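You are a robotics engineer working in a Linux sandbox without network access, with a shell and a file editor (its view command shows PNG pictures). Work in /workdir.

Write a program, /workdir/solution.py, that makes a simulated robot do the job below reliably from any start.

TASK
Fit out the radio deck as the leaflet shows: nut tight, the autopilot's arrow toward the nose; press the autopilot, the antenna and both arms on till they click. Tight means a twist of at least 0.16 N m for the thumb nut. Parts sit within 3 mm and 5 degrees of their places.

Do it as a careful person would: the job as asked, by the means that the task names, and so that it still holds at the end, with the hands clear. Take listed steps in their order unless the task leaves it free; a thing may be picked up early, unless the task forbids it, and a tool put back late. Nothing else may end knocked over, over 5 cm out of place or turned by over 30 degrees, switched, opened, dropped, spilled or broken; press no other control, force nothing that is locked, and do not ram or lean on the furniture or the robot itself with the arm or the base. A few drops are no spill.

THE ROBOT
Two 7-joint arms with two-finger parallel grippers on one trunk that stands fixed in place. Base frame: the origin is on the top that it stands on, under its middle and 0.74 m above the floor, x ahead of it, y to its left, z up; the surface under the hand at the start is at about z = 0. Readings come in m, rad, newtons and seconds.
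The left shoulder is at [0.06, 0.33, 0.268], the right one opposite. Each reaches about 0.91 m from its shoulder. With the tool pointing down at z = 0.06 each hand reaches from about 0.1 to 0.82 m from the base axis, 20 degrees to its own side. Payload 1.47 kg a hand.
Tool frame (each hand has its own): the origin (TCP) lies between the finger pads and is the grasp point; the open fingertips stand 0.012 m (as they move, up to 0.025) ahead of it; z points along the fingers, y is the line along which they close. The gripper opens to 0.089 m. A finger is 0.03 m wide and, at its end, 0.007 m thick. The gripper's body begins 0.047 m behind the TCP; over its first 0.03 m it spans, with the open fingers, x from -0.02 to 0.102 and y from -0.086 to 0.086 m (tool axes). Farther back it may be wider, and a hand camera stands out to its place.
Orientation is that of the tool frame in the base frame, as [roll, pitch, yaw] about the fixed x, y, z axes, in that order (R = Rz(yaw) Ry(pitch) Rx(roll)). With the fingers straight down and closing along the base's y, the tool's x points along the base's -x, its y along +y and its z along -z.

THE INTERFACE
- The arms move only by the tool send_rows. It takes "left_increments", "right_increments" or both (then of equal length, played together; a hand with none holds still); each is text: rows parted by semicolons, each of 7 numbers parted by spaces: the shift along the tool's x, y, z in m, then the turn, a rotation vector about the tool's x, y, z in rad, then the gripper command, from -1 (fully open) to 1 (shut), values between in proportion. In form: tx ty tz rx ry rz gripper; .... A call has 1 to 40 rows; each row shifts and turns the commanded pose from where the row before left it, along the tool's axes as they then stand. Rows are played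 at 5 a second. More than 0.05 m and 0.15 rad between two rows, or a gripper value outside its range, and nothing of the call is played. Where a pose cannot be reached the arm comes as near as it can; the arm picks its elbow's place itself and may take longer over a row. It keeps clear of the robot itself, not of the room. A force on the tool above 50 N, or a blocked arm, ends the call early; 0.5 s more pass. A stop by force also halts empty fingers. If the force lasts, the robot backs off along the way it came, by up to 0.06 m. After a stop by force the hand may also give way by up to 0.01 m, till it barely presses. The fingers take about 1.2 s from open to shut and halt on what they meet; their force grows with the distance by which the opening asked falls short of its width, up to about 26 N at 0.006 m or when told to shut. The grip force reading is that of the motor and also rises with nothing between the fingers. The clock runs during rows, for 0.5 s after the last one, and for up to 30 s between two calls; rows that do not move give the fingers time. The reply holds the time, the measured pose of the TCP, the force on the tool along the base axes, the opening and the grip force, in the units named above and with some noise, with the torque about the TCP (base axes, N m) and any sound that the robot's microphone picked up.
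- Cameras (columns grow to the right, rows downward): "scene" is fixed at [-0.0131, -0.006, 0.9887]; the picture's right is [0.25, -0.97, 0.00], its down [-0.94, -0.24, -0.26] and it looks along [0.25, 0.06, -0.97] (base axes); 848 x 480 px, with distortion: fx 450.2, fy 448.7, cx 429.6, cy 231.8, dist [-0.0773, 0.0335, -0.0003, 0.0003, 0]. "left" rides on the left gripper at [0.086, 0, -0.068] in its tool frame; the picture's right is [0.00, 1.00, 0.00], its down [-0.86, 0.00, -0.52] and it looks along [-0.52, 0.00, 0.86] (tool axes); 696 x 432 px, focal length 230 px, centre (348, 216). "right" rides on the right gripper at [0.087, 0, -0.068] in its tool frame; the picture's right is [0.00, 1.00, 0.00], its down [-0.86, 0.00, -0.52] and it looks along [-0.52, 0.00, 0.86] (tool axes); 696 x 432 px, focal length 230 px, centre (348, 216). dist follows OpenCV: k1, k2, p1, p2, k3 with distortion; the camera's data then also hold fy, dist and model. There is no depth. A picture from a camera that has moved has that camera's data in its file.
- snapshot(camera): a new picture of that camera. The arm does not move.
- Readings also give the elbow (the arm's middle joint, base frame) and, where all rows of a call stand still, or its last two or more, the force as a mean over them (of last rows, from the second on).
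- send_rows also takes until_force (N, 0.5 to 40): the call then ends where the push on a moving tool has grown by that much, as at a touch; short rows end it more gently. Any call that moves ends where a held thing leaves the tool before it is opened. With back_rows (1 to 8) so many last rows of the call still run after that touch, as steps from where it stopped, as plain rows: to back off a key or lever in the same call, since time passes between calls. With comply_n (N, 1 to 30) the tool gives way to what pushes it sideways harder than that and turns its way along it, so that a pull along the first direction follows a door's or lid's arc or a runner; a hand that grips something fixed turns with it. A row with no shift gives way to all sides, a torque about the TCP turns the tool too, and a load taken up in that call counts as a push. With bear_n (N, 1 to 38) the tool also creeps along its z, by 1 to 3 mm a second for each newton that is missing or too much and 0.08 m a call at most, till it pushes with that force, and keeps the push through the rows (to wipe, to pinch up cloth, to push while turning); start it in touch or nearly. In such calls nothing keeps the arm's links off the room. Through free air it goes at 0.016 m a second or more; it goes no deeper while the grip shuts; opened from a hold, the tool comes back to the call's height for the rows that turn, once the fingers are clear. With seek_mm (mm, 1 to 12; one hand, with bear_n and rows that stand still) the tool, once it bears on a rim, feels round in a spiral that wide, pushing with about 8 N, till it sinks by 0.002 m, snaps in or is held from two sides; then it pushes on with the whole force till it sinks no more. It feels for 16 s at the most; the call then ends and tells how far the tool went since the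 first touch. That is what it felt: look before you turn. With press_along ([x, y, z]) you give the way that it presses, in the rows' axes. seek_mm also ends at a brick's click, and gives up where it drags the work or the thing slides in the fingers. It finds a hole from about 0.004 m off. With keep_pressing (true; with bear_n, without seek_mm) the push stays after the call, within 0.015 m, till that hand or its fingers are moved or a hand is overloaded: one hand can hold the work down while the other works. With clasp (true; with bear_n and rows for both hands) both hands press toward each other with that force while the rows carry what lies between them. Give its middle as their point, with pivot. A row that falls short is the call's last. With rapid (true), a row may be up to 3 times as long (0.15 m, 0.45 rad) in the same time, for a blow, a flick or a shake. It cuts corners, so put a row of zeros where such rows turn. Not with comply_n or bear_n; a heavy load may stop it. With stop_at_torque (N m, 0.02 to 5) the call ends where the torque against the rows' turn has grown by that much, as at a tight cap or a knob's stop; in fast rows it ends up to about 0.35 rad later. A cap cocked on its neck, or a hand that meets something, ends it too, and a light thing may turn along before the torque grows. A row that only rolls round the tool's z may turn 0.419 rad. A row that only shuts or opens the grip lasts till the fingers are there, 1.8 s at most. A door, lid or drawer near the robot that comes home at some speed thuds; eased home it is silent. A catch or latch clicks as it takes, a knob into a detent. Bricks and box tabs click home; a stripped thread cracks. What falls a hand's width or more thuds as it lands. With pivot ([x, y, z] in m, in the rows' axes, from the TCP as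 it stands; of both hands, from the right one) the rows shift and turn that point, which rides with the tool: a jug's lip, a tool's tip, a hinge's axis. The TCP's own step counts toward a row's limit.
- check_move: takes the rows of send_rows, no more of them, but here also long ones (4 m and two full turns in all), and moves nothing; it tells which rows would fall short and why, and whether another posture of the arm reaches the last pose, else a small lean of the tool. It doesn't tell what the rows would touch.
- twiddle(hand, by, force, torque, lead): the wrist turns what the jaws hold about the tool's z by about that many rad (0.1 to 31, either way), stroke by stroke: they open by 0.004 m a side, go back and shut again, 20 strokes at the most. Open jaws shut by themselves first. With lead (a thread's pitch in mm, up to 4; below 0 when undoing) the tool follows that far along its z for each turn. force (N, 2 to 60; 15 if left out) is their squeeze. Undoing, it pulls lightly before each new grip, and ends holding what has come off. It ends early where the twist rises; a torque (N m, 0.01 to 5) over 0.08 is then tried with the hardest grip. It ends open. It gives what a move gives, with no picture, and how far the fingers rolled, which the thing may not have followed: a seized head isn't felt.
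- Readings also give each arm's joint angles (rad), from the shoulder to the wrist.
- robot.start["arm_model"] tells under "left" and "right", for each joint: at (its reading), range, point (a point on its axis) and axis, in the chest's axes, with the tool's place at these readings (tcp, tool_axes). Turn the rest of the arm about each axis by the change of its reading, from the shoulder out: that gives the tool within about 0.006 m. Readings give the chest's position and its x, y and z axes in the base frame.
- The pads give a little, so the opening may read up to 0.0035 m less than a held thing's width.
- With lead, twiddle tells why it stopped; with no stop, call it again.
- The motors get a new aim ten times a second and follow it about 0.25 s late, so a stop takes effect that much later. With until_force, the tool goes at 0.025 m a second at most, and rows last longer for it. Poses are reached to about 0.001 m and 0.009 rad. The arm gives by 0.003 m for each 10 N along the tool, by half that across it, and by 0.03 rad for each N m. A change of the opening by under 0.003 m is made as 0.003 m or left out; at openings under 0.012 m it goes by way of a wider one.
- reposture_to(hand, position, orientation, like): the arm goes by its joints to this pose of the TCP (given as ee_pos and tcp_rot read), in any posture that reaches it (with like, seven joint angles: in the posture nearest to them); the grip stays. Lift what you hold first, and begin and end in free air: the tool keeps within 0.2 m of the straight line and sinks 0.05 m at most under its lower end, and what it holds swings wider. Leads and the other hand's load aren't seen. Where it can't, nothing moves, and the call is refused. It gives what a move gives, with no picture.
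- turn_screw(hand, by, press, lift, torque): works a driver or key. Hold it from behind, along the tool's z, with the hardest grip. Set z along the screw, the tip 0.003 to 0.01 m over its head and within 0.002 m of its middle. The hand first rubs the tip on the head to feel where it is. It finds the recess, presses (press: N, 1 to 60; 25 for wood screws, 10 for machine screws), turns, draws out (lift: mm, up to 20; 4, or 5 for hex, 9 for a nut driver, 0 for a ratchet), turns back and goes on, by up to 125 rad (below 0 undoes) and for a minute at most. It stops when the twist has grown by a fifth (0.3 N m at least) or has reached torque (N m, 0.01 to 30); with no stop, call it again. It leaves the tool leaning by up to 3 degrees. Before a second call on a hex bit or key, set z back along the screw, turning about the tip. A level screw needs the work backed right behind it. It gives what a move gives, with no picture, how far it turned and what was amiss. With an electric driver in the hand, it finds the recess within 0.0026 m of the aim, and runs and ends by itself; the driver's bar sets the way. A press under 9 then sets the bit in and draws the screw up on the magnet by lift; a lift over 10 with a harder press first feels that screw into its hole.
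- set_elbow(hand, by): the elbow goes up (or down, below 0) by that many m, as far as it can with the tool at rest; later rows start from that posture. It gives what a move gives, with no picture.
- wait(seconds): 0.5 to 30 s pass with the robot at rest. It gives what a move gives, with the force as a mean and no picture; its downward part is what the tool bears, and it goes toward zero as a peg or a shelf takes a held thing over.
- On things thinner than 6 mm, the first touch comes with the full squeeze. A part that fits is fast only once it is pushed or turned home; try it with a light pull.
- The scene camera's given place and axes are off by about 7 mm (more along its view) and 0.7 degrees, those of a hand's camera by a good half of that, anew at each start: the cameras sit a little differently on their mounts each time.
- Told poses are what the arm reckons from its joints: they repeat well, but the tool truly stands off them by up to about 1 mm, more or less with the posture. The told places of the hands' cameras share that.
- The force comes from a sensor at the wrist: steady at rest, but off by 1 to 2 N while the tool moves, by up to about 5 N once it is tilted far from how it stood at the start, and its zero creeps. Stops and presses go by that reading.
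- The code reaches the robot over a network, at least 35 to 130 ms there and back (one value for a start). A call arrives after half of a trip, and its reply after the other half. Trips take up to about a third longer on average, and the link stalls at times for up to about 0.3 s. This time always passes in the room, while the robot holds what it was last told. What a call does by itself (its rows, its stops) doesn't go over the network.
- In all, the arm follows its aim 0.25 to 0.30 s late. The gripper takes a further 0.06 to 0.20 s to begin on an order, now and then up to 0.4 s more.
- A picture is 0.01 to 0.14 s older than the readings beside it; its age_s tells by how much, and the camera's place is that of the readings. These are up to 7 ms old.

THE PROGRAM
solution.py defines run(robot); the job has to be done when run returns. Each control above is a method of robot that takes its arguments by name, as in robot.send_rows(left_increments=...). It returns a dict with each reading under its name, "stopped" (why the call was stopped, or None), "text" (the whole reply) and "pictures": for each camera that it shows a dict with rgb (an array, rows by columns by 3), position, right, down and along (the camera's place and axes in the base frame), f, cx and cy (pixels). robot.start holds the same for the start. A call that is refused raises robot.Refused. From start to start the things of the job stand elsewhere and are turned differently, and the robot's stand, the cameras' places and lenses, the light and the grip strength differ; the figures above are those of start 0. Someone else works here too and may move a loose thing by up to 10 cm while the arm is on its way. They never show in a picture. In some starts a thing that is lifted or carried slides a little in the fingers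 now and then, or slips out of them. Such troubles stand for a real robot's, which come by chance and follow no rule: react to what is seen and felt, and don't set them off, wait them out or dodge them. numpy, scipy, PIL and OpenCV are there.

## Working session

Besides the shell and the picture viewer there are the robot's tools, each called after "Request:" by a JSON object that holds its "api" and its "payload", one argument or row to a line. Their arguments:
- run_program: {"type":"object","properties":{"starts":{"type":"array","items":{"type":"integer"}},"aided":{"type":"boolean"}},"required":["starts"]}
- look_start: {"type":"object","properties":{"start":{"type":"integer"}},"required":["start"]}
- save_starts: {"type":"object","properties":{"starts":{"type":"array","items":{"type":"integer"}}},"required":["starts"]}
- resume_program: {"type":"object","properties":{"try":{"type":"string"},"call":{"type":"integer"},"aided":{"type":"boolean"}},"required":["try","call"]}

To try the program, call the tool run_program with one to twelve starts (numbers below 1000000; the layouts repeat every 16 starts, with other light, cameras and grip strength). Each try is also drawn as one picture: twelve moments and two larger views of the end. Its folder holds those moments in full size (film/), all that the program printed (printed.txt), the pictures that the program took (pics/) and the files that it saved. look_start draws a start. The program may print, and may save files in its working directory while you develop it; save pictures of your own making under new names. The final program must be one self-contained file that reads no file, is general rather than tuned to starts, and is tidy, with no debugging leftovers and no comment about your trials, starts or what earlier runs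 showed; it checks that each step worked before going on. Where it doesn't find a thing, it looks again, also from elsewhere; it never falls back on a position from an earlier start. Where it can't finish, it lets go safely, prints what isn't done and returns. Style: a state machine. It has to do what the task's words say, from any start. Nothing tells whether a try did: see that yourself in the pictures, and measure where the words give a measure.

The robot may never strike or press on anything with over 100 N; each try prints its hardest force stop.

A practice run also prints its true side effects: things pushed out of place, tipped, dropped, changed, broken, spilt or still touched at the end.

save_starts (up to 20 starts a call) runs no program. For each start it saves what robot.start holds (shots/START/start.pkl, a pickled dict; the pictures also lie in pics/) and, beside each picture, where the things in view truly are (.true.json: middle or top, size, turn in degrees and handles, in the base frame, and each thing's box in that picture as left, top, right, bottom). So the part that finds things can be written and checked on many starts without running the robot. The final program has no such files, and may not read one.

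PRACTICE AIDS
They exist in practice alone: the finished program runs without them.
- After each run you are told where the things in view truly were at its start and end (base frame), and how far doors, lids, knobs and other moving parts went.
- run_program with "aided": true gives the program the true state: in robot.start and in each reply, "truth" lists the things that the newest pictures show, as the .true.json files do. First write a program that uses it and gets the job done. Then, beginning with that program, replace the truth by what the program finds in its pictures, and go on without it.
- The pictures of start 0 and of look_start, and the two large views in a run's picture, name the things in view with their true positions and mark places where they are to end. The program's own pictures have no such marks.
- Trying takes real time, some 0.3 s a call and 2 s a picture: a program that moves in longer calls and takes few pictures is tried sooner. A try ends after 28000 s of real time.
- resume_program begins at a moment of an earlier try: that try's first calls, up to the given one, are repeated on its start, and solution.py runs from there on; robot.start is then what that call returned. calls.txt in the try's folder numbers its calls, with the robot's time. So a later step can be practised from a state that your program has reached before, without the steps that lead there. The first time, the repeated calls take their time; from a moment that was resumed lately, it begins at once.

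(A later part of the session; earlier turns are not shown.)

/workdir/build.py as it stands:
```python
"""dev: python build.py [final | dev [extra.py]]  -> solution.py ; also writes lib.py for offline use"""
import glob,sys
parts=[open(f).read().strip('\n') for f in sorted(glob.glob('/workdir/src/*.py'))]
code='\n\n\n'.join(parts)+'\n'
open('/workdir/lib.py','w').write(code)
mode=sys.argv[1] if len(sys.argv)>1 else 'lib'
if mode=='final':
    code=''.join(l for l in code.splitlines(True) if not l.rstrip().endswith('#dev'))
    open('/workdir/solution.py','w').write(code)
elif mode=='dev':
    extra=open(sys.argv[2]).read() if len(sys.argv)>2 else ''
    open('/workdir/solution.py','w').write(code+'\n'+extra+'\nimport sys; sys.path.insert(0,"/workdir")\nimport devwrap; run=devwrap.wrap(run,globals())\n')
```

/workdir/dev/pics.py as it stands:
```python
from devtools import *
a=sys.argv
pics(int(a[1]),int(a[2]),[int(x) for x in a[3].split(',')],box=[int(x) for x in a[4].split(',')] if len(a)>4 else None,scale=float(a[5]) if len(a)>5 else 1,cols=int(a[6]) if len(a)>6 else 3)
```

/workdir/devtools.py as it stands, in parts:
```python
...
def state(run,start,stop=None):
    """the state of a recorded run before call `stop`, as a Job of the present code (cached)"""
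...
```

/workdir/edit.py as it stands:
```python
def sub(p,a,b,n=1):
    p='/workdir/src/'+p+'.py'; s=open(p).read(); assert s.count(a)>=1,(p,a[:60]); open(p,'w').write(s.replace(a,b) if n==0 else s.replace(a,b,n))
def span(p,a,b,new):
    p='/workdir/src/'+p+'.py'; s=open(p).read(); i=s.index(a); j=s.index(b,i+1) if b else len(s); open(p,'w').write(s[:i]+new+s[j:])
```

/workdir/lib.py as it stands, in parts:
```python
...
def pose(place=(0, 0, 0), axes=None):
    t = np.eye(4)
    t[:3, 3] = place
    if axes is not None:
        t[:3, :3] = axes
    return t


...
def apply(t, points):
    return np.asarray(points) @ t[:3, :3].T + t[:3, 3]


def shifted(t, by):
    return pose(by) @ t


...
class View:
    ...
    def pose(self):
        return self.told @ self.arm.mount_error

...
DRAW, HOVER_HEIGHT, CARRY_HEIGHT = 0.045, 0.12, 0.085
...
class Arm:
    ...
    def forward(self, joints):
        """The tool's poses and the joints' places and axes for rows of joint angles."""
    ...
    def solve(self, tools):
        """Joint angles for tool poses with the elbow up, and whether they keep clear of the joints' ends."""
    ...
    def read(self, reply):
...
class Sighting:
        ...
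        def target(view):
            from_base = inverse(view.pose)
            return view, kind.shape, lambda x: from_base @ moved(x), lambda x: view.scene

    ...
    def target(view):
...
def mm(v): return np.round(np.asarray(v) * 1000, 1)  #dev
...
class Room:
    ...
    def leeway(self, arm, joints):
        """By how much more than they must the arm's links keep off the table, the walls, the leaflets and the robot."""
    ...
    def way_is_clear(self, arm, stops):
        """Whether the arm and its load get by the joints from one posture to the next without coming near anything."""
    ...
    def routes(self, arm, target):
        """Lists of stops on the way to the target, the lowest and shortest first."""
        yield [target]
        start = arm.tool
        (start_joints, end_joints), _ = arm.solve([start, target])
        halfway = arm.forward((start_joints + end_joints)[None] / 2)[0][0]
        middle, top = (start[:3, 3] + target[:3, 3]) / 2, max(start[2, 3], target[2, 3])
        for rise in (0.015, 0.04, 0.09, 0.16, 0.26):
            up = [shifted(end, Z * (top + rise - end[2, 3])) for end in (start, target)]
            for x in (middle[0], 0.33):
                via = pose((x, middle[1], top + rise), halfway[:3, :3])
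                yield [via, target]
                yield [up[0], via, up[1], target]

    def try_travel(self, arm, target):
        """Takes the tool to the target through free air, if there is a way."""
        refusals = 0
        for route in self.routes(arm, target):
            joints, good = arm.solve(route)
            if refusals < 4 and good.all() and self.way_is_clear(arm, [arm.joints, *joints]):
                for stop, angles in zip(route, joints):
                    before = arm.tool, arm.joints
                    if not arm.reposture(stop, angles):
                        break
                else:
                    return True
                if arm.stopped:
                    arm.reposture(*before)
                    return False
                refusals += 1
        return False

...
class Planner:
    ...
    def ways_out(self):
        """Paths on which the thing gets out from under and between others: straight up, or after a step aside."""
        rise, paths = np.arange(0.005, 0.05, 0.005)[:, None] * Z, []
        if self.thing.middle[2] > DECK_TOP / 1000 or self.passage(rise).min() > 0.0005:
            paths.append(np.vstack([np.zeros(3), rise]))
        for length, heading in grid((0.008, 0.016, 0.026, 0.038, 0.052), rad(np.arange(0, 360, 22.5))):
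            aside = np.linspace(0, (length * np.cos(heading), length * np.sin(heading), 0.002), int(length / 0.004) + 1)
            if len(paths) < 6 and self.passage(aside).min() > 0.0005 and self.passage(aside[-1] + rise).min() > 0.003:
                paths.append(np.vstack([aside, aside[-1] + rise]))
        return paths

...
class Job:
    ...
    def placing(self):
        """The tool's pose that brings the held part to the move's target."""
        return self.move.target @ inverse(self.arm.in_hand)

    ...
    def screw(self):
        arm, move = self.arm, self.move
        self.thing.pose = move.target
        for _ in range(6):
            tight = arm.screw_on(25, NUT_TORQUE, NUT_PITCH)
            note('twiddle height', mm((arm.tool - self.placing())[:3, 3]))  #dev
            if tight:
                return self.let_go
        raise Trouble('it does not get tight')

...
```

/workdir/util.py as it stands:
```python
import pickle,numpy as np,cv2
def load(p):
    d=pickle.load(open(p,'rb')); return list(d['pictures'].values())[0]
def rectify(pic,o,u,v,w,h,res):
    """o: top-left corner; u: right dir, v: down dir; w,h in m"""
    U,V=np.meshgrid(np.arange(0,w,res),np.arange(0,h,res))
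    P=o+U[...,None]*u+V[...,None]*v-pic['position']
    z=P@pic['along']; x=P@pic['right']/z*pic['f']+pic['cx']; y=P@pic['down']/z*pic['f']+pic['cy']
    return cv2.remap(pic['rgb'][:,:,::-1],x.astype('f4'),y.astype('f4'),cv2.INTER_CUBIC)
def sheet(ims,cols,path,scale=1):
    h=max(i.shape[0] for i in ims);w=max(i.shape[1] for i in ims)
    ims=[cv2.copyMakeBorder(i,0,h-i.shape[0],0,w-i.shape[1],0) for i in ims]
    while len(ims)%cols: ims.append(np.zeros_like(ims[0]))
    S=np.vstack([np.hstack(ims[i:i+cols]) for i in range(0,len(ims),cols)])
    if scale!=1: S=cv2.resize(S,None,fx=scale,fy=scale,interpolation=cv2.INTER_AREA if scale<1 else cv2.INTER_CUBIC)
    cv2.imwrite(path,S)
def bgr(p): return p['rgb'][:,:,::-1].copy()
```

View /workdir/view/p.png

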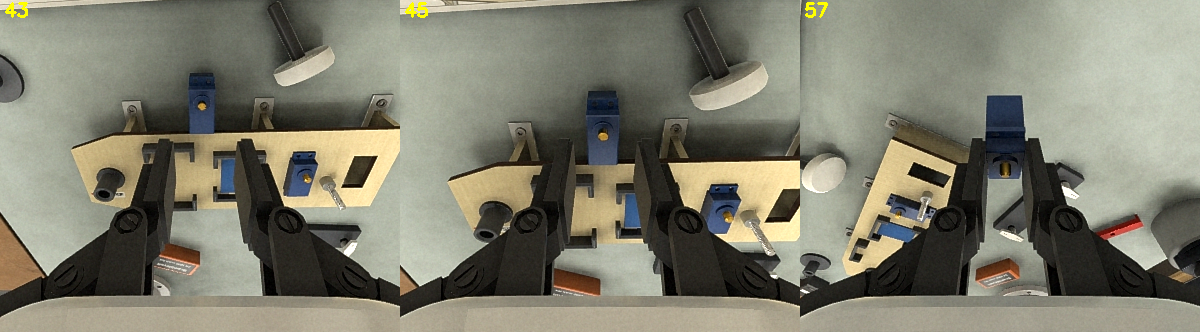

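```bash
cd /workdir; cat > /tmp/a.py <<'E'
from devtools import *
from lib import *
j=state(24,21,122)
arm=j.arm; room=j.room; m=j.move
print(arm.joints, m.final, m.target[:3,3], room.leeway(arm,arm.joints[None]))
rise = max(CARRY_HEIGHT - apply(m.target, j.thing.shape.corners)[:, 2].min(), 0.03)
T=shifted(j.placing(),Z*rise)
print(arm.solve([arm.tool,T]))
for route in room.routes(arm,T):
    joints,good=arm.solve(route)
    stops=[arm.joints,*joints]
    J=np.vstack([np.linspace(a,b,int(np.abs(b-a).max()/0.04)+2)[1:] for a,b in zip(stops,stops[1:])])
    lw=room.leeway(arm,J)
    print(len(route),good,room.way_is_clear(arm,stops),mm(lw.min()),lw.argmin(),len(lw),J[lw.argmin()].round(2))
E
./py /tmp/a.py 2>&1 | tail -26; W=150 X='hover|cpu|board|calib|loose|deck' ./ev 24 22 100 200 | grep -n "TROUBLE" | head
```

```text
Traceback (most recent call last):
  File "/tmp/a.py", line 5, in <module>
    print(arm.joints, m.final, m.target[:3,3], room.leeway(arm,arm.joints[None]))
                      ^^^^^^^
AttributeError: 'NoneType' object has no attribute 'final'
17:78: TROUBLE it does not go into its seat
93:218: TROUBLE it does not sit in its place
97:226: TROUBLE the jaws did not shut on the part
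103:242: TROUBLE the hand could not lift it
104:243: TROUBLE the hand could not lift it
```

```bash
cd /workdir; grep -n "def state" -A22 devtools.py; grep -n "def replay" -A16 devtools.py; ./py /tmp/a.py 2>&1 | head
```

```text
72:def state(run,start,stop=None):
73-    """the state of a recorded run before call `stop`, as a Job of the present code (cached)"""
74-    import os
75-    f=f'/workdir/cache/state_{run}_{start}_{stop}.pkl'
76-    if not os.path.exists(f):
77-        j,m=old_job(run,start,stop); L=j.room.loose
78-        s=dict(deck=j.room.deck.pose,boards=[b.pose for b in j.room.boards],loose=[(t.kind.name,t.pose,t.fixed,t.near) for t in L],
79-               room={k:getattr(j.room,k) for k in('seen','free','bench','clutter')},step=j.step and j.step.name,thing=j.thing and L.index(j.thing),arm=j.arm.name,
80-               arms=[({k:getattr(a,k) for k in('tool','joints','opening','aim','asked','mount_error','calibrated','table_tone','in_hand','grasped')},a.load and L.index(a.load)) for a in j.arms])
81-        pickle.dump(s,open(f,'wb'))
82-    s=pickle.load(open(f,'rb')); j=Job(devwrap.Replay(f'/workdir/runs/{run:03d}_start{start}')); room=j.room
83-    room.deck.pose=s['deck']; room.boards=[Thing(BOARD,p) for p in s['boards']]; vars(room).update(s['room'])
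84-    for t,(n,p,fx,near) in zip(room.loose,s['loose']): assert t.kind.name==n; t.pose,t.fixed,t.near=p,fx,near
85-    for a,(v,load) in zip(j.arms,s['arms']): vars(a).update(v); a.load=None if load is None else room.loose[load]
86-    j.step=next((x for x in STEPS if x.name==s['step']),None); j.thing=None if s['thing'] is None else room.loose[s['thing']]; j.arm=j.left if s['arm']=='left' else j.right
87-    j.calls=j.left.robot._c
88-    return j
89-def view_at(j,n):
90-    """picture n of the run that state() came from, with that state's calibration"""
91-    name,k,r=j.calls[n]; arm=j.left if k['camera']=='left' else j.right
92-    m=next(x[2] for x in j.calls[n::-1] if isinstance(x[2],dict) and 'left_opening' in x[2]); keep=arm.opening; arm.opening=float(m[arm.name+'_opening'])
93-    v=View(devwrap.unpack(r)['pictures'][arm.name],arm); arm.opening=keep; v.n=n; v.truth=r.get('truth'); return v
44:def replay(run,start,stop=None,verbose=False):
45-    """the Job as it stood when the recorded calls ran out (or at call `stop`)"""
46-    lib.note=(lambda *a:print(*a)) if verbose else (lambda *a:None)
47-    r=devwrap.Replay(f'/workdir/runs/{run:03d}_start{start}',stop); job=Job(r)
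48-    import io,contextlib
49-    try:
50-        with contextlib.redirect_stdout(sys.stdout if verbose else io.StringIO()): job.run()
51-    except devwrap.Diverged as e: print('replay ended:',e,r._n)
52-    return job
53-def pics(run,start,calls,name='view/p.png',box=None,scale=1,cols=3):
54-    c=devwrap.load(f'/workdir/runs/{run:03d}_start{start}'); ims=[]
55-    for n in calls:
56-        im=(next(iter(devwrap.unpack(c[n][2])['pictures'].values()))['rgb'][:,:,::-1]*1.3).clip(0,255).astype('u1')
57-        if box: im=im[box[1]:box[3],box[0]:box[2]]
58-        im=cv2.resize(im,None,fx=scale,fy=scale,interpolation=cv2.INTER_CUBIC); cv2.putText(im,str(n),(4,16),0,0.6,(0,255,255),2); ims.append(im)
59-    while len(ims)%cols and len(ims)>cols: ims.append(ims[0]*0)
60-    cv2.imwrite('/workdir/'+name,np.vstack([np.hstack(ims[i:i+cols]) for i in range(0,len(ims),cols)]))
Traceback (most recent call last):
  File "/tmp/a.py", line 5, in <module>
    print(arm.joints, m.final, m.target[:3,3], room.leeway(arm,arm.joints[None]))
                      ^^^^^^^
AttributeError: 'NoneType' object has no attribute 'final'
```

```bash
cd /workdir; sed -i 's/^j=state(24,21,122)/j=replay(24,21,122)/' /tmp/a.py; ./py /tmp/a.py 2>&1 | tail -26;  W=190 X='cpu|board|calib|^[0-9]*: deck' ./ev 24 22 0 400 | awk -F: '($1>=68 && $1<=92)||($1>=205 && $1<=262)'
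```

```text
replay ended: end 122
[ 1.925 -0.845  0.04   3.107 -0.611  0.939  1.89 ] False [ 0.14 -0.05  0.  ] [0.0212]
(array([[ 1.9596, -0.8415,  0.    ,  3.1028, -0.6435,  0.9553,  1.914 ],
       [ 1.2853,  0.312 ,  0.    ,  1.9629,  0.1221,  1.3795,  0.1835]]), array([ True,  True]))
1 [ True] False -78.1 17 43 [ 1.66 -0.36  0.02  2.63 -0.3   1.12  1.18]
2 [ True  True] False -78.5 16 44 [ 1.66 -0.33  0.01  2.65 -0.36  1.06  1.23]
4 [ True  True  True  True] False -80.3 18 47 [ 1.68 -0.35  0.    2.65 -0.36  1.08  1.24]
2 [ True  True] False -35.4 13 48 [ 1.54 -0.48  0.02  2.78 -0.54  0.94  1.34]
4 [ True  True  True  True] False -35.4 16 51 [ 1.56 -0.5   0.    2.76 -0.54  0.99  1.32]
2 [ True  True] False -78.1 16 43 [ 1.67 -0.37  0.01  2.62 -0.35  1.12  1.22]
4 [ True  True  True  True] False -80.5 20 50 [ 1.69 -0.4   0.    2.61 -0.34  1.16  1.21]
2 [ True  True] False -35.3 14 48 [ 1.53 -0.49  0.02  2.76 -0.53  0.97  1.3 ]
4 [ True  True  True  True] False -35.0 18 54 [ 1.57 -0.56  0.    2.72 -0.51  1.07  1.27]
2 [ True  True] False -80.1 16 43 [ 1.68 -0.44  0.01  2.58 -0.35  1.23  1.22]
4 [ True  True  True  True] False -79.6 23 55 [ 1.71 -0.48  0.    2.52 -0.32  1.32  1.18]
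2 [ True  True] False -36.0 14 48 [ 1.54 -0.53  0.02  2.73 -0.52  1.03  1.3 ]
4 [ True  True  True  True] False -34.9 22 60 [ 1.6  -0.62  0.    2.62 -0.47  1.23  1.21]
2 [ True  True] False -79.6 17 43 [ 1.69 -0.47  0.01  2.45 -0.34  1.38  1.18]
4 [ True  True  True  True] False -77.7 28 62 [ 1.71 -0.49  0.    2.34 -0.3   1.52  1.1 ]
2 [ True  True] False -38.8 15 50 [ 1.54 -0.55  0.02  2.67 -0.5   1.11  1.26]
4 [ True  True  True  True] False -36.0 27 70 [ 1.62 -0.65  0.    2.45 -0.45  1.42  1.14]
2 [ True  True] False -80.8 20 48 [ 1.71 -0.49  0.01  2.29 -0.36  1.55  1.19]
4 [ True  True  True  True] False -77.9 33 73 [ 1.75 -0.49  0.    2.06 -0.32  1.78  1.08]
2 [ True  True] False -47.1 15 51 [ 1.57 -0.57  0.02  2.58 -0.5   1.21  1.26]
4 [ True  True  True  True] False -38.3 33 83 [ 1.65 -0.61  0.    2.15 -0.44  1.66  1.06]
71: deck [ 0.1 -0.7 -0.3] [ 0.  0. -0.] sup 0.94 agr 0.49 px 20992 share 0.81 sd [0.2 0.3 0.3]
71:   loose [-0.3 -0.1 -0.3] [-0.1 -0.  -0.4] sup 0.82 agr 0.57 px 1621 share 1.00 sd [0.9 0.3 1. ] sd turn 0.6 
71: in hand [-0.2 -0.3 -0.3] [-0.   0.  -0.1] sup 0.82
73: deck [ 0.2 -0.4 -0.5] [ 0.   0.  -0.1] sup 0.92 agr 0.49 px 21248 share 0.79 sd [0.2 0.3 0.3]
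73:   loose [ 0.2 -0.7 -0.3] [-0.  -0.   0.5] sup 0.89 agr 0.56 px 1614 share 0.99 sd [0.9 0.3 1. ] sd turn 0.4 
73: in hand [-0.  -0.7 -0.1] [ 0.  -0.   0.4] sup 0.82
75: height [ 0.6  0.5 10.6]
76: slide height [0.9 1.6 5.9]
77: seek height [0.5 2.8 5.9]
78: slide height [0.4 2.4 5.5]
78: TROUBLE it does not go into its seat
83: deck [-0.  -0.9 -0.5] [ 0.  0. -0.] sup 0.94 agr 0.49 px 21024 share 0.80 sd [0.2 0.3 0.3]
83:   loose [-8.3  0.6 -7.2] [ -0.1 -18.5  -0.5] sup 0.91 agr 0.59 px 2229 share 0.99 sd [1.1 0.2 1.1] sd turn 0.6 first 0.71
83: in hand [-7.5  0.6 -8.1] [ -0.1 -18.5  -0.5] sup 0.91
83: unfit
87:   loose [0.8 0.1 0.5] [-0.1  1.8 -0.1] sup 0.75 agr 0.53 px 2214 share 0.99 sd [1.  0.2 1.1] sd turn 0.7 
87: in hand [0.  0.1 0.1] [-0.   0.  -0.2] sup 0.69
89: set down height 4.1
205: slide height [-0.9  0.9  0.6]
206: press height [-0.8  0.8  0.6]
207: press height [-0.5  1.1 -0.8]
211: fitted servo arm [ 0.1 -0.4  1.4] [-0.5  2.9 -4.4] sup 1.00 agr 0.57 px 692 share 1.00 sd [0.3 1.4 2.1]
218: fitted servo arm [0.1 0.5 0.8] [-0.3 -2.2 -5.4] sup 0.99 agr 0.58 px 1670 share 1.00 sd [0.2 0.3 0.3]
218: TROUBLE it does not sit in its place
218: move left 1.7 final tip [-6.   0.   6.2] z [ 0.  0. -1.] 0.012 0.006 0.003 [0. 0. 0.]
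221: hover [ 0.  -0.6  0. ] [0.  0.  0.4] sup 0.98 agr 0.56 px 648 share 1.00 sd [0.2 0.4 0.4]
223: hover [-0.  -0.2 -0. ] [-0.   0.  -0.1] sup 1.00 agr 0.55 px 857 share 1.00 sd [0.1 0.4 0.4]
226: TROUBLE the jaws did not shut on the part
234: servo arm  at [ 0.2647 -0.0106  0.006 ] up -0.00 score 47 agree 0.25 support 1.00 px 186 share 0.22
234: servo arm aloft at [0.3238 0.0125 0.047 ] up 0.97 score 875 agree 0.57 support 0.95 px 1656 share 1.00
234: move left 3.1 final tip [ 0.  -9.8  2.3] z [ 0.      0.2588 -0.9659] 0.036 0.006 0.003 [0. 0. 0.]
237: hover [ 0.1 -0.2  0. ] [-0.  -0.  -3.1] sup 0.83 agr 0.52 px 771 share 1.00 sd [0.4 0.2 0.4]
239: hover [ 0. -0.  0.] [-0.   0.  -2.4] sup 0.66 agr 0.44 px 1000 share 1.00 sd [0.4 0.2 0.4]
242: TROUBLE the hand could not lift it
243: TROUBLE the hand could not lift it
247:   loose [-1.4 -0.5  2. ] [  0.2 -16.   -3. ] sup 0.94 agr 0.31 px 1366 share 1.00 sd [1.3 0.5 1.2] sd turn 1.5 first 0.58
247: in hand [ 0.1 -0.4  0.5] [  0.2 -16.   -3. ] sup 0.94
249: set down height -3.4
258: servo arm  at [ 0.2787 -0.0912  0.    ] up 1.00 score 665 agree 0.63 support 0.97 px 1099 share 1.00
258: move left 1.3 final tip [3.  0.  5.2] z [ 0.  0. -1.] 0.012 0.006 0.003 [0. 0. 0.]
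261: hover [-0.4 -0.2  0. ] [ 0.  -0.   0.1] sup 1.00 agr 0.63 px 481 share 1.00 sd [0.6 0.3 0.4]
```

```bash
cd /workdir; awk '/#190 /,/#211 /' runs/024_start22/log.txt | grep -v "snap\b left\|^STATE" | cut -c1-200; awk '/#224 /,/#227 /' runs/024_start22/log.txt | cut -c1-200;  awk '/#240 /,/#245 /' runs/024_start22/log.txt | cut -c1-200; ./py dev/pics.py 24 22 200,202,211,223,239,247 270,130,430,290 2.6
```

```text
  #190 reposture_to l n=1  t=475.1 p=[0.0959, 0.0548, 0.12] f=[0.3, 0.2, -0.3] w=0.0236 q3=0.033  | 
  #191 send_rows l n=1  t=475.9 p=[0.0958, 0.0548, 0.12] f=[0.2, 0.2, -0.2] w=0.0236 q3=0.033  | 
hover [-0.4  0.7  0. ] [-0.   0.   0.1] sup 0.96 agr 0.65 px 507 share 1.00 sd [0.4 0.3 0.4]
  #193 send_rows l n=6 {'until_force': 6} t=479.3 p=[0.0953, 0.0559, 0.0625] f=[0.0, 0.0, -0.3] w=0.0236 q3=0.051  | 
hover [ 0.4 -0.4  0. ] [-0.  0.  0.] sup 0.93 agr 0.60 px 888 share 1.00 sd [0.3 0.2 0.4]
  #195 send_rows l n=3 {'until_force': 6} t=481.2 p=[0.0959, 0.0547, 0.0443] f=[0.2, 0.4, 0.3] w=0.0236 q3=0.056  | 
  #196 send_rows l n=1  t=482.9 p=[0.096, 0.0548, 0.0443] f=[0.4, 0.7, 0.5] w=0.012 q3=0.058  | 
  #197 send_rows l n=2 {'until_force': 12} t=484.3 p=[0.0957, 0.0552, 0.0594] f=[0.4, 0.3, -0.4] w=0.012 q3=0.058  | 
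  #198 send_rows l n=4  t=485.8 p=[0.0961, 0.0552, 0.1148] f=[-0.1, 0.4, -0.3] w=0.012 q3=0.061  | 
  #199 reposture_to l n=1  t=488.4 p=[0.3216, 0.0096, 0.1151] f=[-0.3, 0.1, -0.1] w=0.012 q3=-0.047  | 
deck [ 0.3  0.1 -0.5] [0. 0. 0.] sup 0.99 agr 0.46 px 14720 share 0.57 sd [0.2 0.2 0.3]
  loose [0.  0.6 0.1] [-0.1  0.4  2.5] sup 0.79 agr -0.19 px 1070 share 0.98 sd [1.3 0.3 1.3] sd turn 1.3 
in hand [-0.   1.4  0. ] [-0.   0.   0.1] sup 0.54
  #201 send_rows l n=2 {'until_force': 6} t=490.7 p=[0.3232, 0.0095, 0.089] f=[0.1, 0.2, 0.0] w=0.012 q3=-0.044  | 
deck [ 0.6  0.2 -0.3] [ 0. -0. -0.] sup 0.99 agr 0.48 px 16288 share 0.52 sd [0.2 0.2 0.3]
  loose [ 0.4 -0.6  0.1] [-0.1  1.   1.4] sup 0.63 agr -0.14 px 1053 share 0.98 sd [1.3 0.4 1.4] sd turn 1.9 
  #203 send_rows l n=1 {'until_force': 6} t=492.2 p=[0.323, 0.0094, 0.0858] f=[-0.1, 0.1, -0.1] w=0.012 q3=-0.044  | 
  #204 send_rows l n=4 {'until_force': 5} t=493.5 p=[0.3232, 0.0095, 0.0816] f=[-0.2, 0.6, 0.2] w=0.012 q3=-0.042 stopped in row 3 (left hand): TOUCH | 
height [-0.2  0.1  5. ]
  #205 send_rows l n=14 {'bear_n': 8, 'press_along': [0.0007105775552508888, 0.004027878758287346, 0.9999916356011417], 'comply_n': 1.5} t=496.9 p=[0.3225, 0.0103, 0.0772] f=[-0.5, 1.5, 7.9] w=0.012 q
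slide height [-0.9  0.9  0.6]
  #206 send_rows l n=8 {'bear_n': 10, 'press_along': [0.002999995500002025, 0.0015926457495540791, 0.9999942317366216], 'comply_n': 2} t=499.2 p=[0.3226, 0.0102, 0.0772] f=[-0.2, 1.3, 9.8] w=0.012 q3=
press height [-0.8  0.8  0.6]
  #207 send_rows l n=8 {'bear_n': 22, 'press_along': [0.0019999986666669337, 0.003592638676016657, 0.9999915464406072], 'comply_n': 2} t=501.5 p=[0.3229, 0.0105, 0.0758] f=[-1.9, 2.0, 22.2] w=0.012 q3
press height [-0.5  1.1 -0.8]
  #208 send_rows l n=1  t=503.0 p=[0.3227, 0.0106, 0.0757] f=[0.0, 0.2, -0.1] w=0.0176 q3=-0.037  | 
  #209 reposture_to l n=1  t=503.9 p=[0.3228, 0.0105, 0.0758] f=[0.2, 0.1, -0.1] w=0.0176 q3=-0.037  | 
  #210 send_rows l n=4  t=505.3 p=[0.3222, 0.0109, 0.1209] f=[0.0, 0.1, -0.4] w=0.0176 q3=-0.03  | 
  #224 send_rows l n=3 {'until_force': 6} t=526.8 p=[0.3203, 0.0061, 0.0777] f=[0.1, 0.1, -0.1] w=0.0236 q3=0.04  | 
STATE grasp
  #225 send_rows l n=1  t=528.5 p=[0.3207, 0.0055, 0.0793] f=[0.2, 0.3, 2.7] w=0.0 q3=0.04  | 
  #226 send_rows l n=1  t=529.9 p=[0.3208, 0.0063, 0.0779] f=[0.2, 0.1, -0.3] w=0.024 q3=0.04  | 
TROUBLE the jaws did not shut on the part
STATE recover
STATE withdraw
  #227 send_rows l n=4  t=531.4 p=[0.3188, 0.0063, 0.1232] f=[0.1, 0.6, -0.3] w=0.024 q3=0.049  | 
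  #240 send_rows l n=3 {'until_force': 6} t=552.1 p=[0.3335, 0.0123, 0.0753] f=[0.0, 0.6, -0.1] w=0.0484 q3=0.068  | 
STATE grasp
  #241 send_rows l n=1  t=553.5 p=[0.3334, 0.0127, 0.0754] f=[1.7, 2.6, 0.5] w=0.0364 q3=0.066  | 
  #242 send_rows l n=2 {'until_force': 12} t=554.9 p=[0.3333, 0.0128, 0.0755] f=[0.3, 0.7, 0.4] w=0.036 q3=0.068 stopped in row 2 (left hand): TOUCH | 
TROUBLE the hand could not lift it
STATE recover
STATE put_aside
  #243 send_rows l n=2 {'until_force': 12} t=556.3 p=[0.334, 0.0123, 0.0797] f=[-2.2, 3.8, 8.2] w=0.036 q3=0.07 stopped in row 2 (left hand): TOUCH | heard: pop
TROUBLE the hand could not lift it
STATE recover
STATE put_aside
  #244 send_rows l n=2 {'until_force': 12} t=557.8 p=[0.3341, 0.0121, 0.091] f=[0.1, 0.6, -0.2] w=0.036 q3=0.072  | 
  #245 send_rows l n=2  t=558.8 p=[0.3334, 0.0125, 0.1102] f=[0.3, 0.4, -0.1] w=0.036 q3=0.073  | 
```

View /workdir/view/p.png

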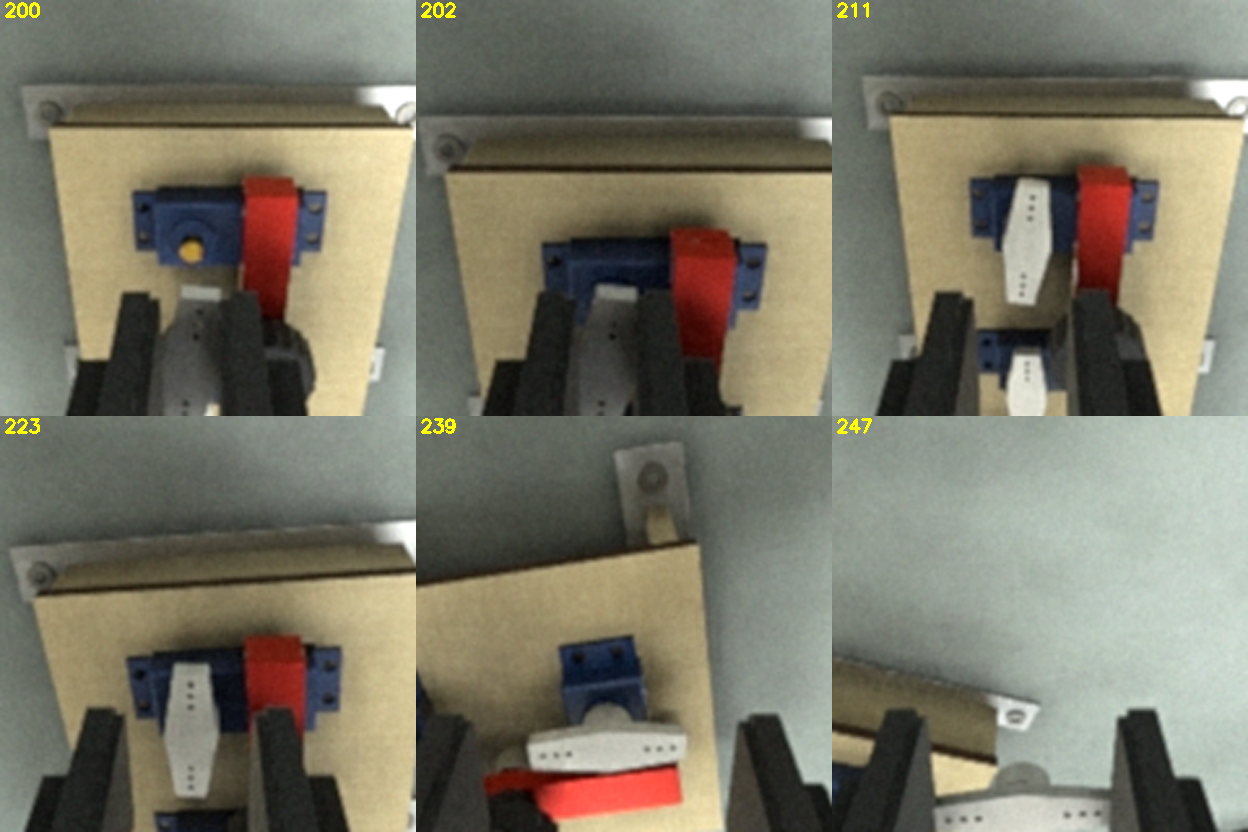

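```bash
cd /workdir; cat > /tmp/a.py <<'E'
import glob,re
for f in sorted(glob.glob('runs/0(19|24)_*/log.txt'.replace('(19|24)','[12][94]'))):
    L=open(f).read().split('\n'); step=''; lo=[]; out=[]
    for l in L:
        if l.startswith('==== STEP'): step=l
        if l.startswith('STATE align'): lo=[]
        if 'servo arm' in step:
            m=re.match(r'  loose \[.*?\] \[(.*?)\] sup (\S+)',l)
            if m: lo.append((float(m[1].split()[2]),m[2]))
            m=re.match(r'fitted servo arm \[.*?\] \[(.*?)\]',l)
            if m and lo: out.append(' '.join(f'{a:+.1f}({b})' for a,b in lo[-2:])+f' -> {-float(m[1].split()[2]):+.1f}'); lo=[]
    print(f[5:16],' | '.join(out))
E
./py /tmp/a.py; W=170 X='cpu|board|calib' ./ev 24 26 0 400 | grep -B9 -A3 "TROUBLE it does not go\|TROUBLE the hand met" | cut -c1-150
```

```text
019_start10 -1.0(1.00) -1.4(0.97) -> -0.9 | +0.1(0.88) -0.4(0.91) -> -1.7
019_start11 
019_start12 -0.4(1.00) -0.3(1.00) -> -0.5 | +0.3(0.88) -0.1(0.89) -> -0.4
019_start14 +0.2(0.92) -0.3(0.91) -> +0.3 | +0.5(0.80) +0.0(0.96) -> +0.2
019_start15 -0.2(0.81) -0.6(0.91) -> -0.4
019_start17 +3.4(0.77) +2.7(0.88) -> +3.3 | +0.8(0.97) +0.4(1.00) -> -0.8
019_start18 -0.3(0.71) -0.1(0.72) -> +0.2 | -0.2(0.82) -0.4(0.96) -> -0.8
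019_start19 -0.2(0.86) -0.8(0.75) -> -1.3 | -0.0(0.93) -0.5(0.97) -> -0.6
019_start20 +0.1(0.97) -0.1(0.89) -> -0.7 | -0.0(0.90) -0.2(0.85) -> -0.6
019_start9/ 
024_start21 
024_start22 +0.0(0.53) -0.5(0.97) -> +0.3 | +2.5(0.79) +1.4(0.63) -> +4.4 | -0.6(0.88) -0.6(1.00) -> -0.6
024_start23 +0.2(0.77) -0.1(0.94) -> -0.0 | -0.0(0.77) -0.1(0.88) -> -0.1
024_start24 -0.9(0.78) -0.3(0.94) -> -0.5 | -2.8(0.83) -0.1(0.93) -> -0.9
024_start25 -0.0(0.75) +0.0(0.71) -> +0.4 | -0.2(0.89) +0.2(1.00) -> -0.3
024_start26 +0.1(1.00) -0.4(0.97) -> -0.4 | -0.0(0.48) +0.6(0.57) -> -0.0
024_start27 +0.0(0.88) +0.2(0.81) -> -0.2 | -0.1(1.00) -0.2(0.89) -> -0.7
024_start28 -2.0(0.81) -1.2(0.78) -> -0.4 | -2.3(0.86) +0.3(0.97) -> -0.5
35: deck [-0.3  0.  -0.2] [-0.   0.1  0. ] sup 0.95 agr 0.54 px 47050 share 0.91 sd [0.1 0.1 0.1]
35:   loose [ 0.4  0.1 -0.4] [-0.1 -0.  -0.3] sup 0.86 agr 0.35 px 3256 share 0.99 sd [0.4 0.3 0.4] sd turn 0.3 
35: in hand [-0.  0.  0.] [-0. -0. -0.] sup 0.86
37: height [ 0.1 -0.9 -0. ]
40: fitted servo [-0.   0.5  0.2] [ 0.2  0.1 -0.3] sup 0.92 agr 0.54 px 1618 share 0.94 sd [0.8 0.4 1.3]
40: ==== STEP rear servo
40: move left 3.2 final tip [ 3.   0.  30.4] z [ 0.  0. -1.] 0.02 0.0025 0.0018 [0. 0. 0.]
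43: hover [-0.2  0.  -0. ] [ 0. -0.  0.] sup 0.86 agr 0.59 px 1590 share 0.99 sd [0.2 0.2 0.4]
45: hover [0.1 0.2 0. ] [ 0.  -0.   0.2] sup 0.88 agr 0.59 px 2224 share 0.98 sd [0.2 0.2 0.4]
46: TROUBLE the hand met something on its way down
54: servo  at [0.4366 0.1966 0.0001] up 1.00 score 1945 agree 0.57 support 0.86 px 4302 share 1.00
54: move left 3.5 final tip [ 3.   0.  30.4] z [ 0.  0. -1.] 0.02 0.0025 0.0018 [0. 0. 0.]
57: hover [-0.2  0.2  0. ] [-0.   0.   0.2] sup 0.89 agr 0.63 px 1648 share 1.00 sd [0.3 0.3 0.4]
--
145:   loose [-0.4 -0.1 -0.5] [ 0.1  4.9 -0.3] sup 0.79 agr 0.18 px 1034 share 1.00 sd [1.4 0.5 1.3] sd turn 2.1 
145: in hand [-0.4 -0.1 -1. ] [ 0.   0.  -0.1] sup 0.75
147: deck [ 0.5 -0.1 -0. ] [-0.   0.1  0.1] sup 0.86 agr 0.45 px 33950 share 0.74 sd [0.2 0.2 0.1]
147:   loose [ 0.2 -0.1  0.6] [ 0.1  7.5 -0.3] sup 0.86 agr 0.12 px 983 share 1.00 sd [1.4 0.6 1.3] sd turn 1.7 
147: in hand [ 0.4 -0.1  0.4] [ 0.1  7.5 -0.3] sup 0.86
149: height [-0.3 -0.4  6.7]
150: slide height [ 0.1 -0.1  3.1]
151: seek height [-1.9  0.8  3. ]
152: slide height [-2.   0.8  3. ]
152: TROUBLE it does not go into its seat
157: deck [ 0.4 -0.1 -0.1] [-0.   0.   0.1] sup 0.92 agr 0.45 px 32475 share 0.80 sd [0.1 0.2 0.1]
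157:   loose [-0.6  0.3 -0.3] [ 0.   0.1 -0. ] sup 0.48 agr 0.06 px 1007 share 1.00 sd [1.4 0.6 1.3] sd turn 2.8 
159: deck [ 0.6 -0.5 -0.2] [-0.   0.   0.1] sup 0.90 agr 0.47 px 32525 share 0.72 sd [0.2 0.3 0.2]
```

```bash
cd /workdir; awk '/#41 /,/#47 /' runs/024_start26/log.txt | grep "#" | cut -c1-200;  awk '/#55 /,/#62 /' runs/024_start26/log.txt | grep "#" | cut -c1-200; ./py dev/pics.py 24 26 45,59,145,147,157,159 250,100,450,300 2
```

```text
  #41 reposture_to l n=1  t=74.5 p=[0.4345, 0.1948, 0.1199] f=[-0.1, 0.2, -0.3] w=0.0261 q3=-0.091  | 
  #42 send_rows l n=1  t=75.3 p=[0.4346, 0.1948, 0.1199] f=[-0.2, 0.4, -0.2] w=0.0261 q3=-0.091  | 
  #43 snap left
  #44 send_rows l n=4 {'until_force': 6} t=77.8 p=[0.4343, 0.1945, 0.0834] f=[0.2, 0.3, 0.0] w=0.0261 q3=-0.087  | 
  #45 snap left
  #46 send_rows l n=4 {'until_force': 6} t=80.3 p=[0.4344, 0.1945, 0.0584] f=[-0.4, 0.4, 0.3] w=0.0261 q3=-0.084 stopped in row 4 (left hand): TOUCH | 
  #47 send_rows l n=6  t=82.1 p=[0.4344, 0.1946, 0.1197] f=[0.2, 0.3, 0.0] w=0.0261 q3=-0.08  | 
  #55 reposture_to l n=1  t=94.5 p=[0.4343, 0.1945, 0.1201] f=[0.2, -0.2, 0.2] w=0.0889 q3=0.077  | 
  #56 send_rows l n=1  t=96.1 p=[0.4342, 0.1946, 0.12] f=[0.1, 0.0, -0.2] w=0.025 q3=0.079  | 
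  #57 snap left
  #58 send_rows l n=4 {'until_force': 6} t=98.6 p=[0.4344, 0.1944, 0.0836] f=[0.1, 0.0, -0.2] w=0.025 q3=0.08  | 
  #59 snap left
  #60 send_rows l n=4 {'until_force': 6} t=100.8 p=[0.4345, 0.1947, 0.055] f=[0.4, 0.3, 0.4] w=0.025 q3=0.079  | 
  #61 send_rows l n=1  t=102.0 p=[0.4342, 0.1948, 0.0549] f=[0.2, 0.1, 0.2] w=0.0199 q3=0.079  | 
  #62 send_rows l n=2 {'until_force': 12} t=103.6 p=[0.4344, 0.1949, 0.0697] f=[0.1, -0.2, -0.7] w=0.0199 q3=0.08  | 
```

View /workdir/view/p.png

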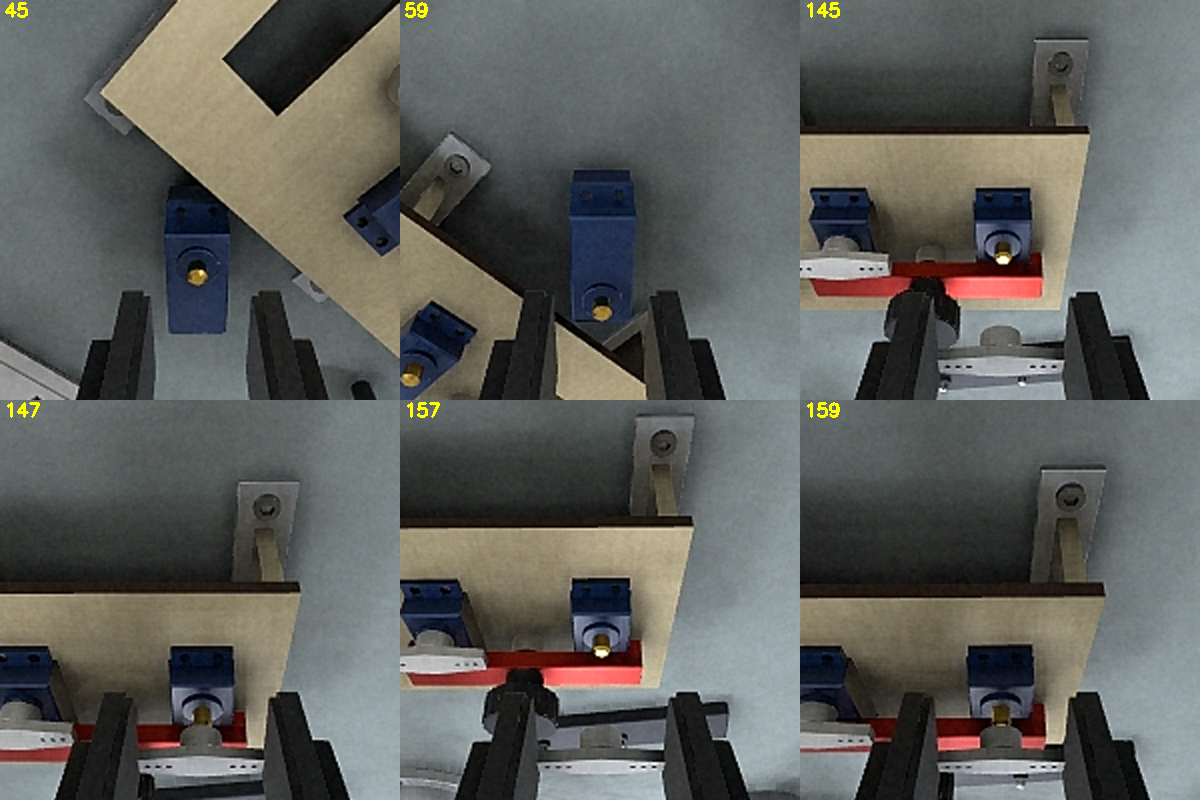

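```bash
cd /workdir; cp -r src bak/src_f; grep "^move" runs/024_start26/log.txt | cut -c1-130 | sed -n 5,8p; grep -h "twiddle height" runs/024_*/log.txt | tr '\n' ' ' | sed 's/twiddle height//g'; cat > /tmp/e.py <<'E'
from edit import *
sub('i_plan',"rise, paths = np.arange(0.005, 0.05, 0.005)[:, None] * Z, []","rise, paths = np.r_[2:20:2, 20:46:5][:, None] * Z / 1000, []")
span('h_room',"        halfway = arm.forward(","    def try_travel","""        halfway, swung, unswung = arm.forward(np.array([(start_joints + end_joints) / 2, [end_joints[0], *start_joints[1:]],
                                                        [start_joints[0], *end_joints[1:]]]))[0]
        middle, top = (start[:3, 3] + target[:3, 3]) / 2, max(start[2, 3], target[2, 3])
        detours = [[pose(middle, halfway[:3, :3])], [pose((0.33, *middle[1:]), halfway[:3, :3])], [swung], [unswung],
                   [pose((0.33, *end[1:3, 3]), halfway[:3, :3]) for end in (start, target)]]
        for rise, detour in itertools.product((0.015, 0.04, 0.09, 0.16, 0.26), detours):
            stops = [shifted(stop, Z * (top + rise - stop[2, 3])) for stop in (start, *detour, target)]
            yield [*stops[1:-1], target]
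            yield [*stops, target]

""")
E
cat edit.py; ./py /tmp/e.py; ./py build.py; sed -n '/def routes/,/def try_travel/p' src/h_room.py | tail -5; ./py /tmp/a.py >/dev/null; cat > /tmp/b.py <<'E'
from devtools import *
from lib import *
j=state(24,21,122)
arm=j.arm; room=j.room
T=arm.forward(np.array([[ 1.2853,  0.312 ,  0.    ,  1.9629,  0.1221,  1.3795,  0.1835]]))[0][0]
for k,route in enumerate(room.routes(arm,T)):
    joints,good=arm.solve(route)
    stops=[arm.joints,*joints]
    J=np.vstack([np.linspace(a,b,int(np.abs(b-a).max()/0.04)+2)[1:] for a,b in zip(stops,stops[1:])])
    lw=room.leeway(arm,J)
    if k<11: print(len(route),good,room.way_is_clear(arm,stops),mm(lw.min()),lw.argmin(),len(lw),J[lw.argmin()].round(2))
E
./py /tmp/b.py
```

```text
move left 0.2 final tip [0.  0.  8.5] z [ 0.  0. -1.] 0.0253 0.006 0.003 [0. 0. 0.]
move left 1.3 final tip [3.  0.  6.2] z [ 0.  0. -1.] 0.012 0.006 0.003 [0. 0. 0.]
move left 3.1 final tip [ 0.  -9.8  2.3] z [ 0.      0.2588 -0.9659] 0.036 0.006 0.003 [0. 0. 0.]
move left 1.7 final tip [-2.1  0.   6.3] z [ 0.2588  0.     -0.9659] 0.034 0.006 0.003 [0. 0. 0.]
 [0.9 0.7 2.5]  [ 0.6  0.9 -1.5]  [ 0.4  1.3 -2.2]  [ 1.  -0.9  7.6]  [ 1.  -0.7  4.6]  [ 1.  -0.9  2.3]  [-0.4  1.3  2.9]  [-0.4  1.5  1.2]  [0.2 1.6 0.4]  [0.3 0.7 2.3]  [ 0.6  0.9 -0. ]  [0.7 0.7 0.1]  [ 0.  -1.1  1.9]  [-0.3 -1.1 -1.1]  [ 0.2 -1.3 -2.6]  [-0.2 -0.4  2. ]  [ 0.5 -1.  -1.3]  [-0.8 -0.3 -2. ]  [0.4 1.2 2.3]  [ 0.   1.7 -1.6]  [ 0.4  1.2 -3.1] def sub(p,a,b,n=1):
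    p='/workdir/src/'+p+'.py'; s=open(p).read(); assert s.count(a)>=1,(p,a[:60]); open(p,'w').write(s.replace(a,b) if n==0 else s.replace(a,b,n))
def span(p,a,b,new):
    p='/workdir/src/'+p+'.py'; s=open(p).read(); i=s.index(a); j=s.index(b,i+1) if b else len(s); open(p,'w').write(s[:i]+new+s[j:])
            stops = [shifted(stop, Z * (top + rise - stop[2, 3])) for stop in (start, *detour, target)]
            yield [*stops[1:-1], target]
            yield [*stops, target]

    def try_travel(self, arm, target):
1 [ True] False -78.1 17 43 [ 1.66 -0.36  0.02  2.63 -0.3   1.12  1.18]
2 [ True  True] False -78.5 16 44 [ 1.66 -0.33  0.01  2.65 -0.36  1.06  1.23]
4 [ True  True  True  True] False -80.3 18 47 [ 1.68 -0.35  0.    2.65 -0.36  1.08  1.24]
2 [ True  True] False -35.4 13 48 [ 1.54 -0.48  0.02  2.78 -0.54  0.94  1.34]
4 [ True  True  True  True] False -35.4 16 51 [ 1.56 -0.5   0.    2.76 -0.54  0.99  1.32]
2 [ True  True] True 21.7 0 59 [ 1.89 -0.85  0.04  3.11 -0.61  0.94  1.89]
4 [ True  True  True  True] True 23.7 0 64 [ 1.94 -0.86  0.03  3.1  -0.61  0.97  1.88]
2 [ True  True] False -82.4 48 60 [1.72 0.3  0.   1.95 0.12 1.4  0.19]
4 [ True  True  True  True] False -83.5 51 64 [1.72 0.29 0.   1.95 0.12 1.42 0.19]
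3 [ True  True  True] False -6.2 14 62 [ 1.48 -0.57  0.02  2.88 -0.56  0.91  1.3 ]
5 [ True  True  True  True  True] False -6.2 17 66 [ 1.51 -0.6   0.    2.86 -0.56  0.96  1.29]
```

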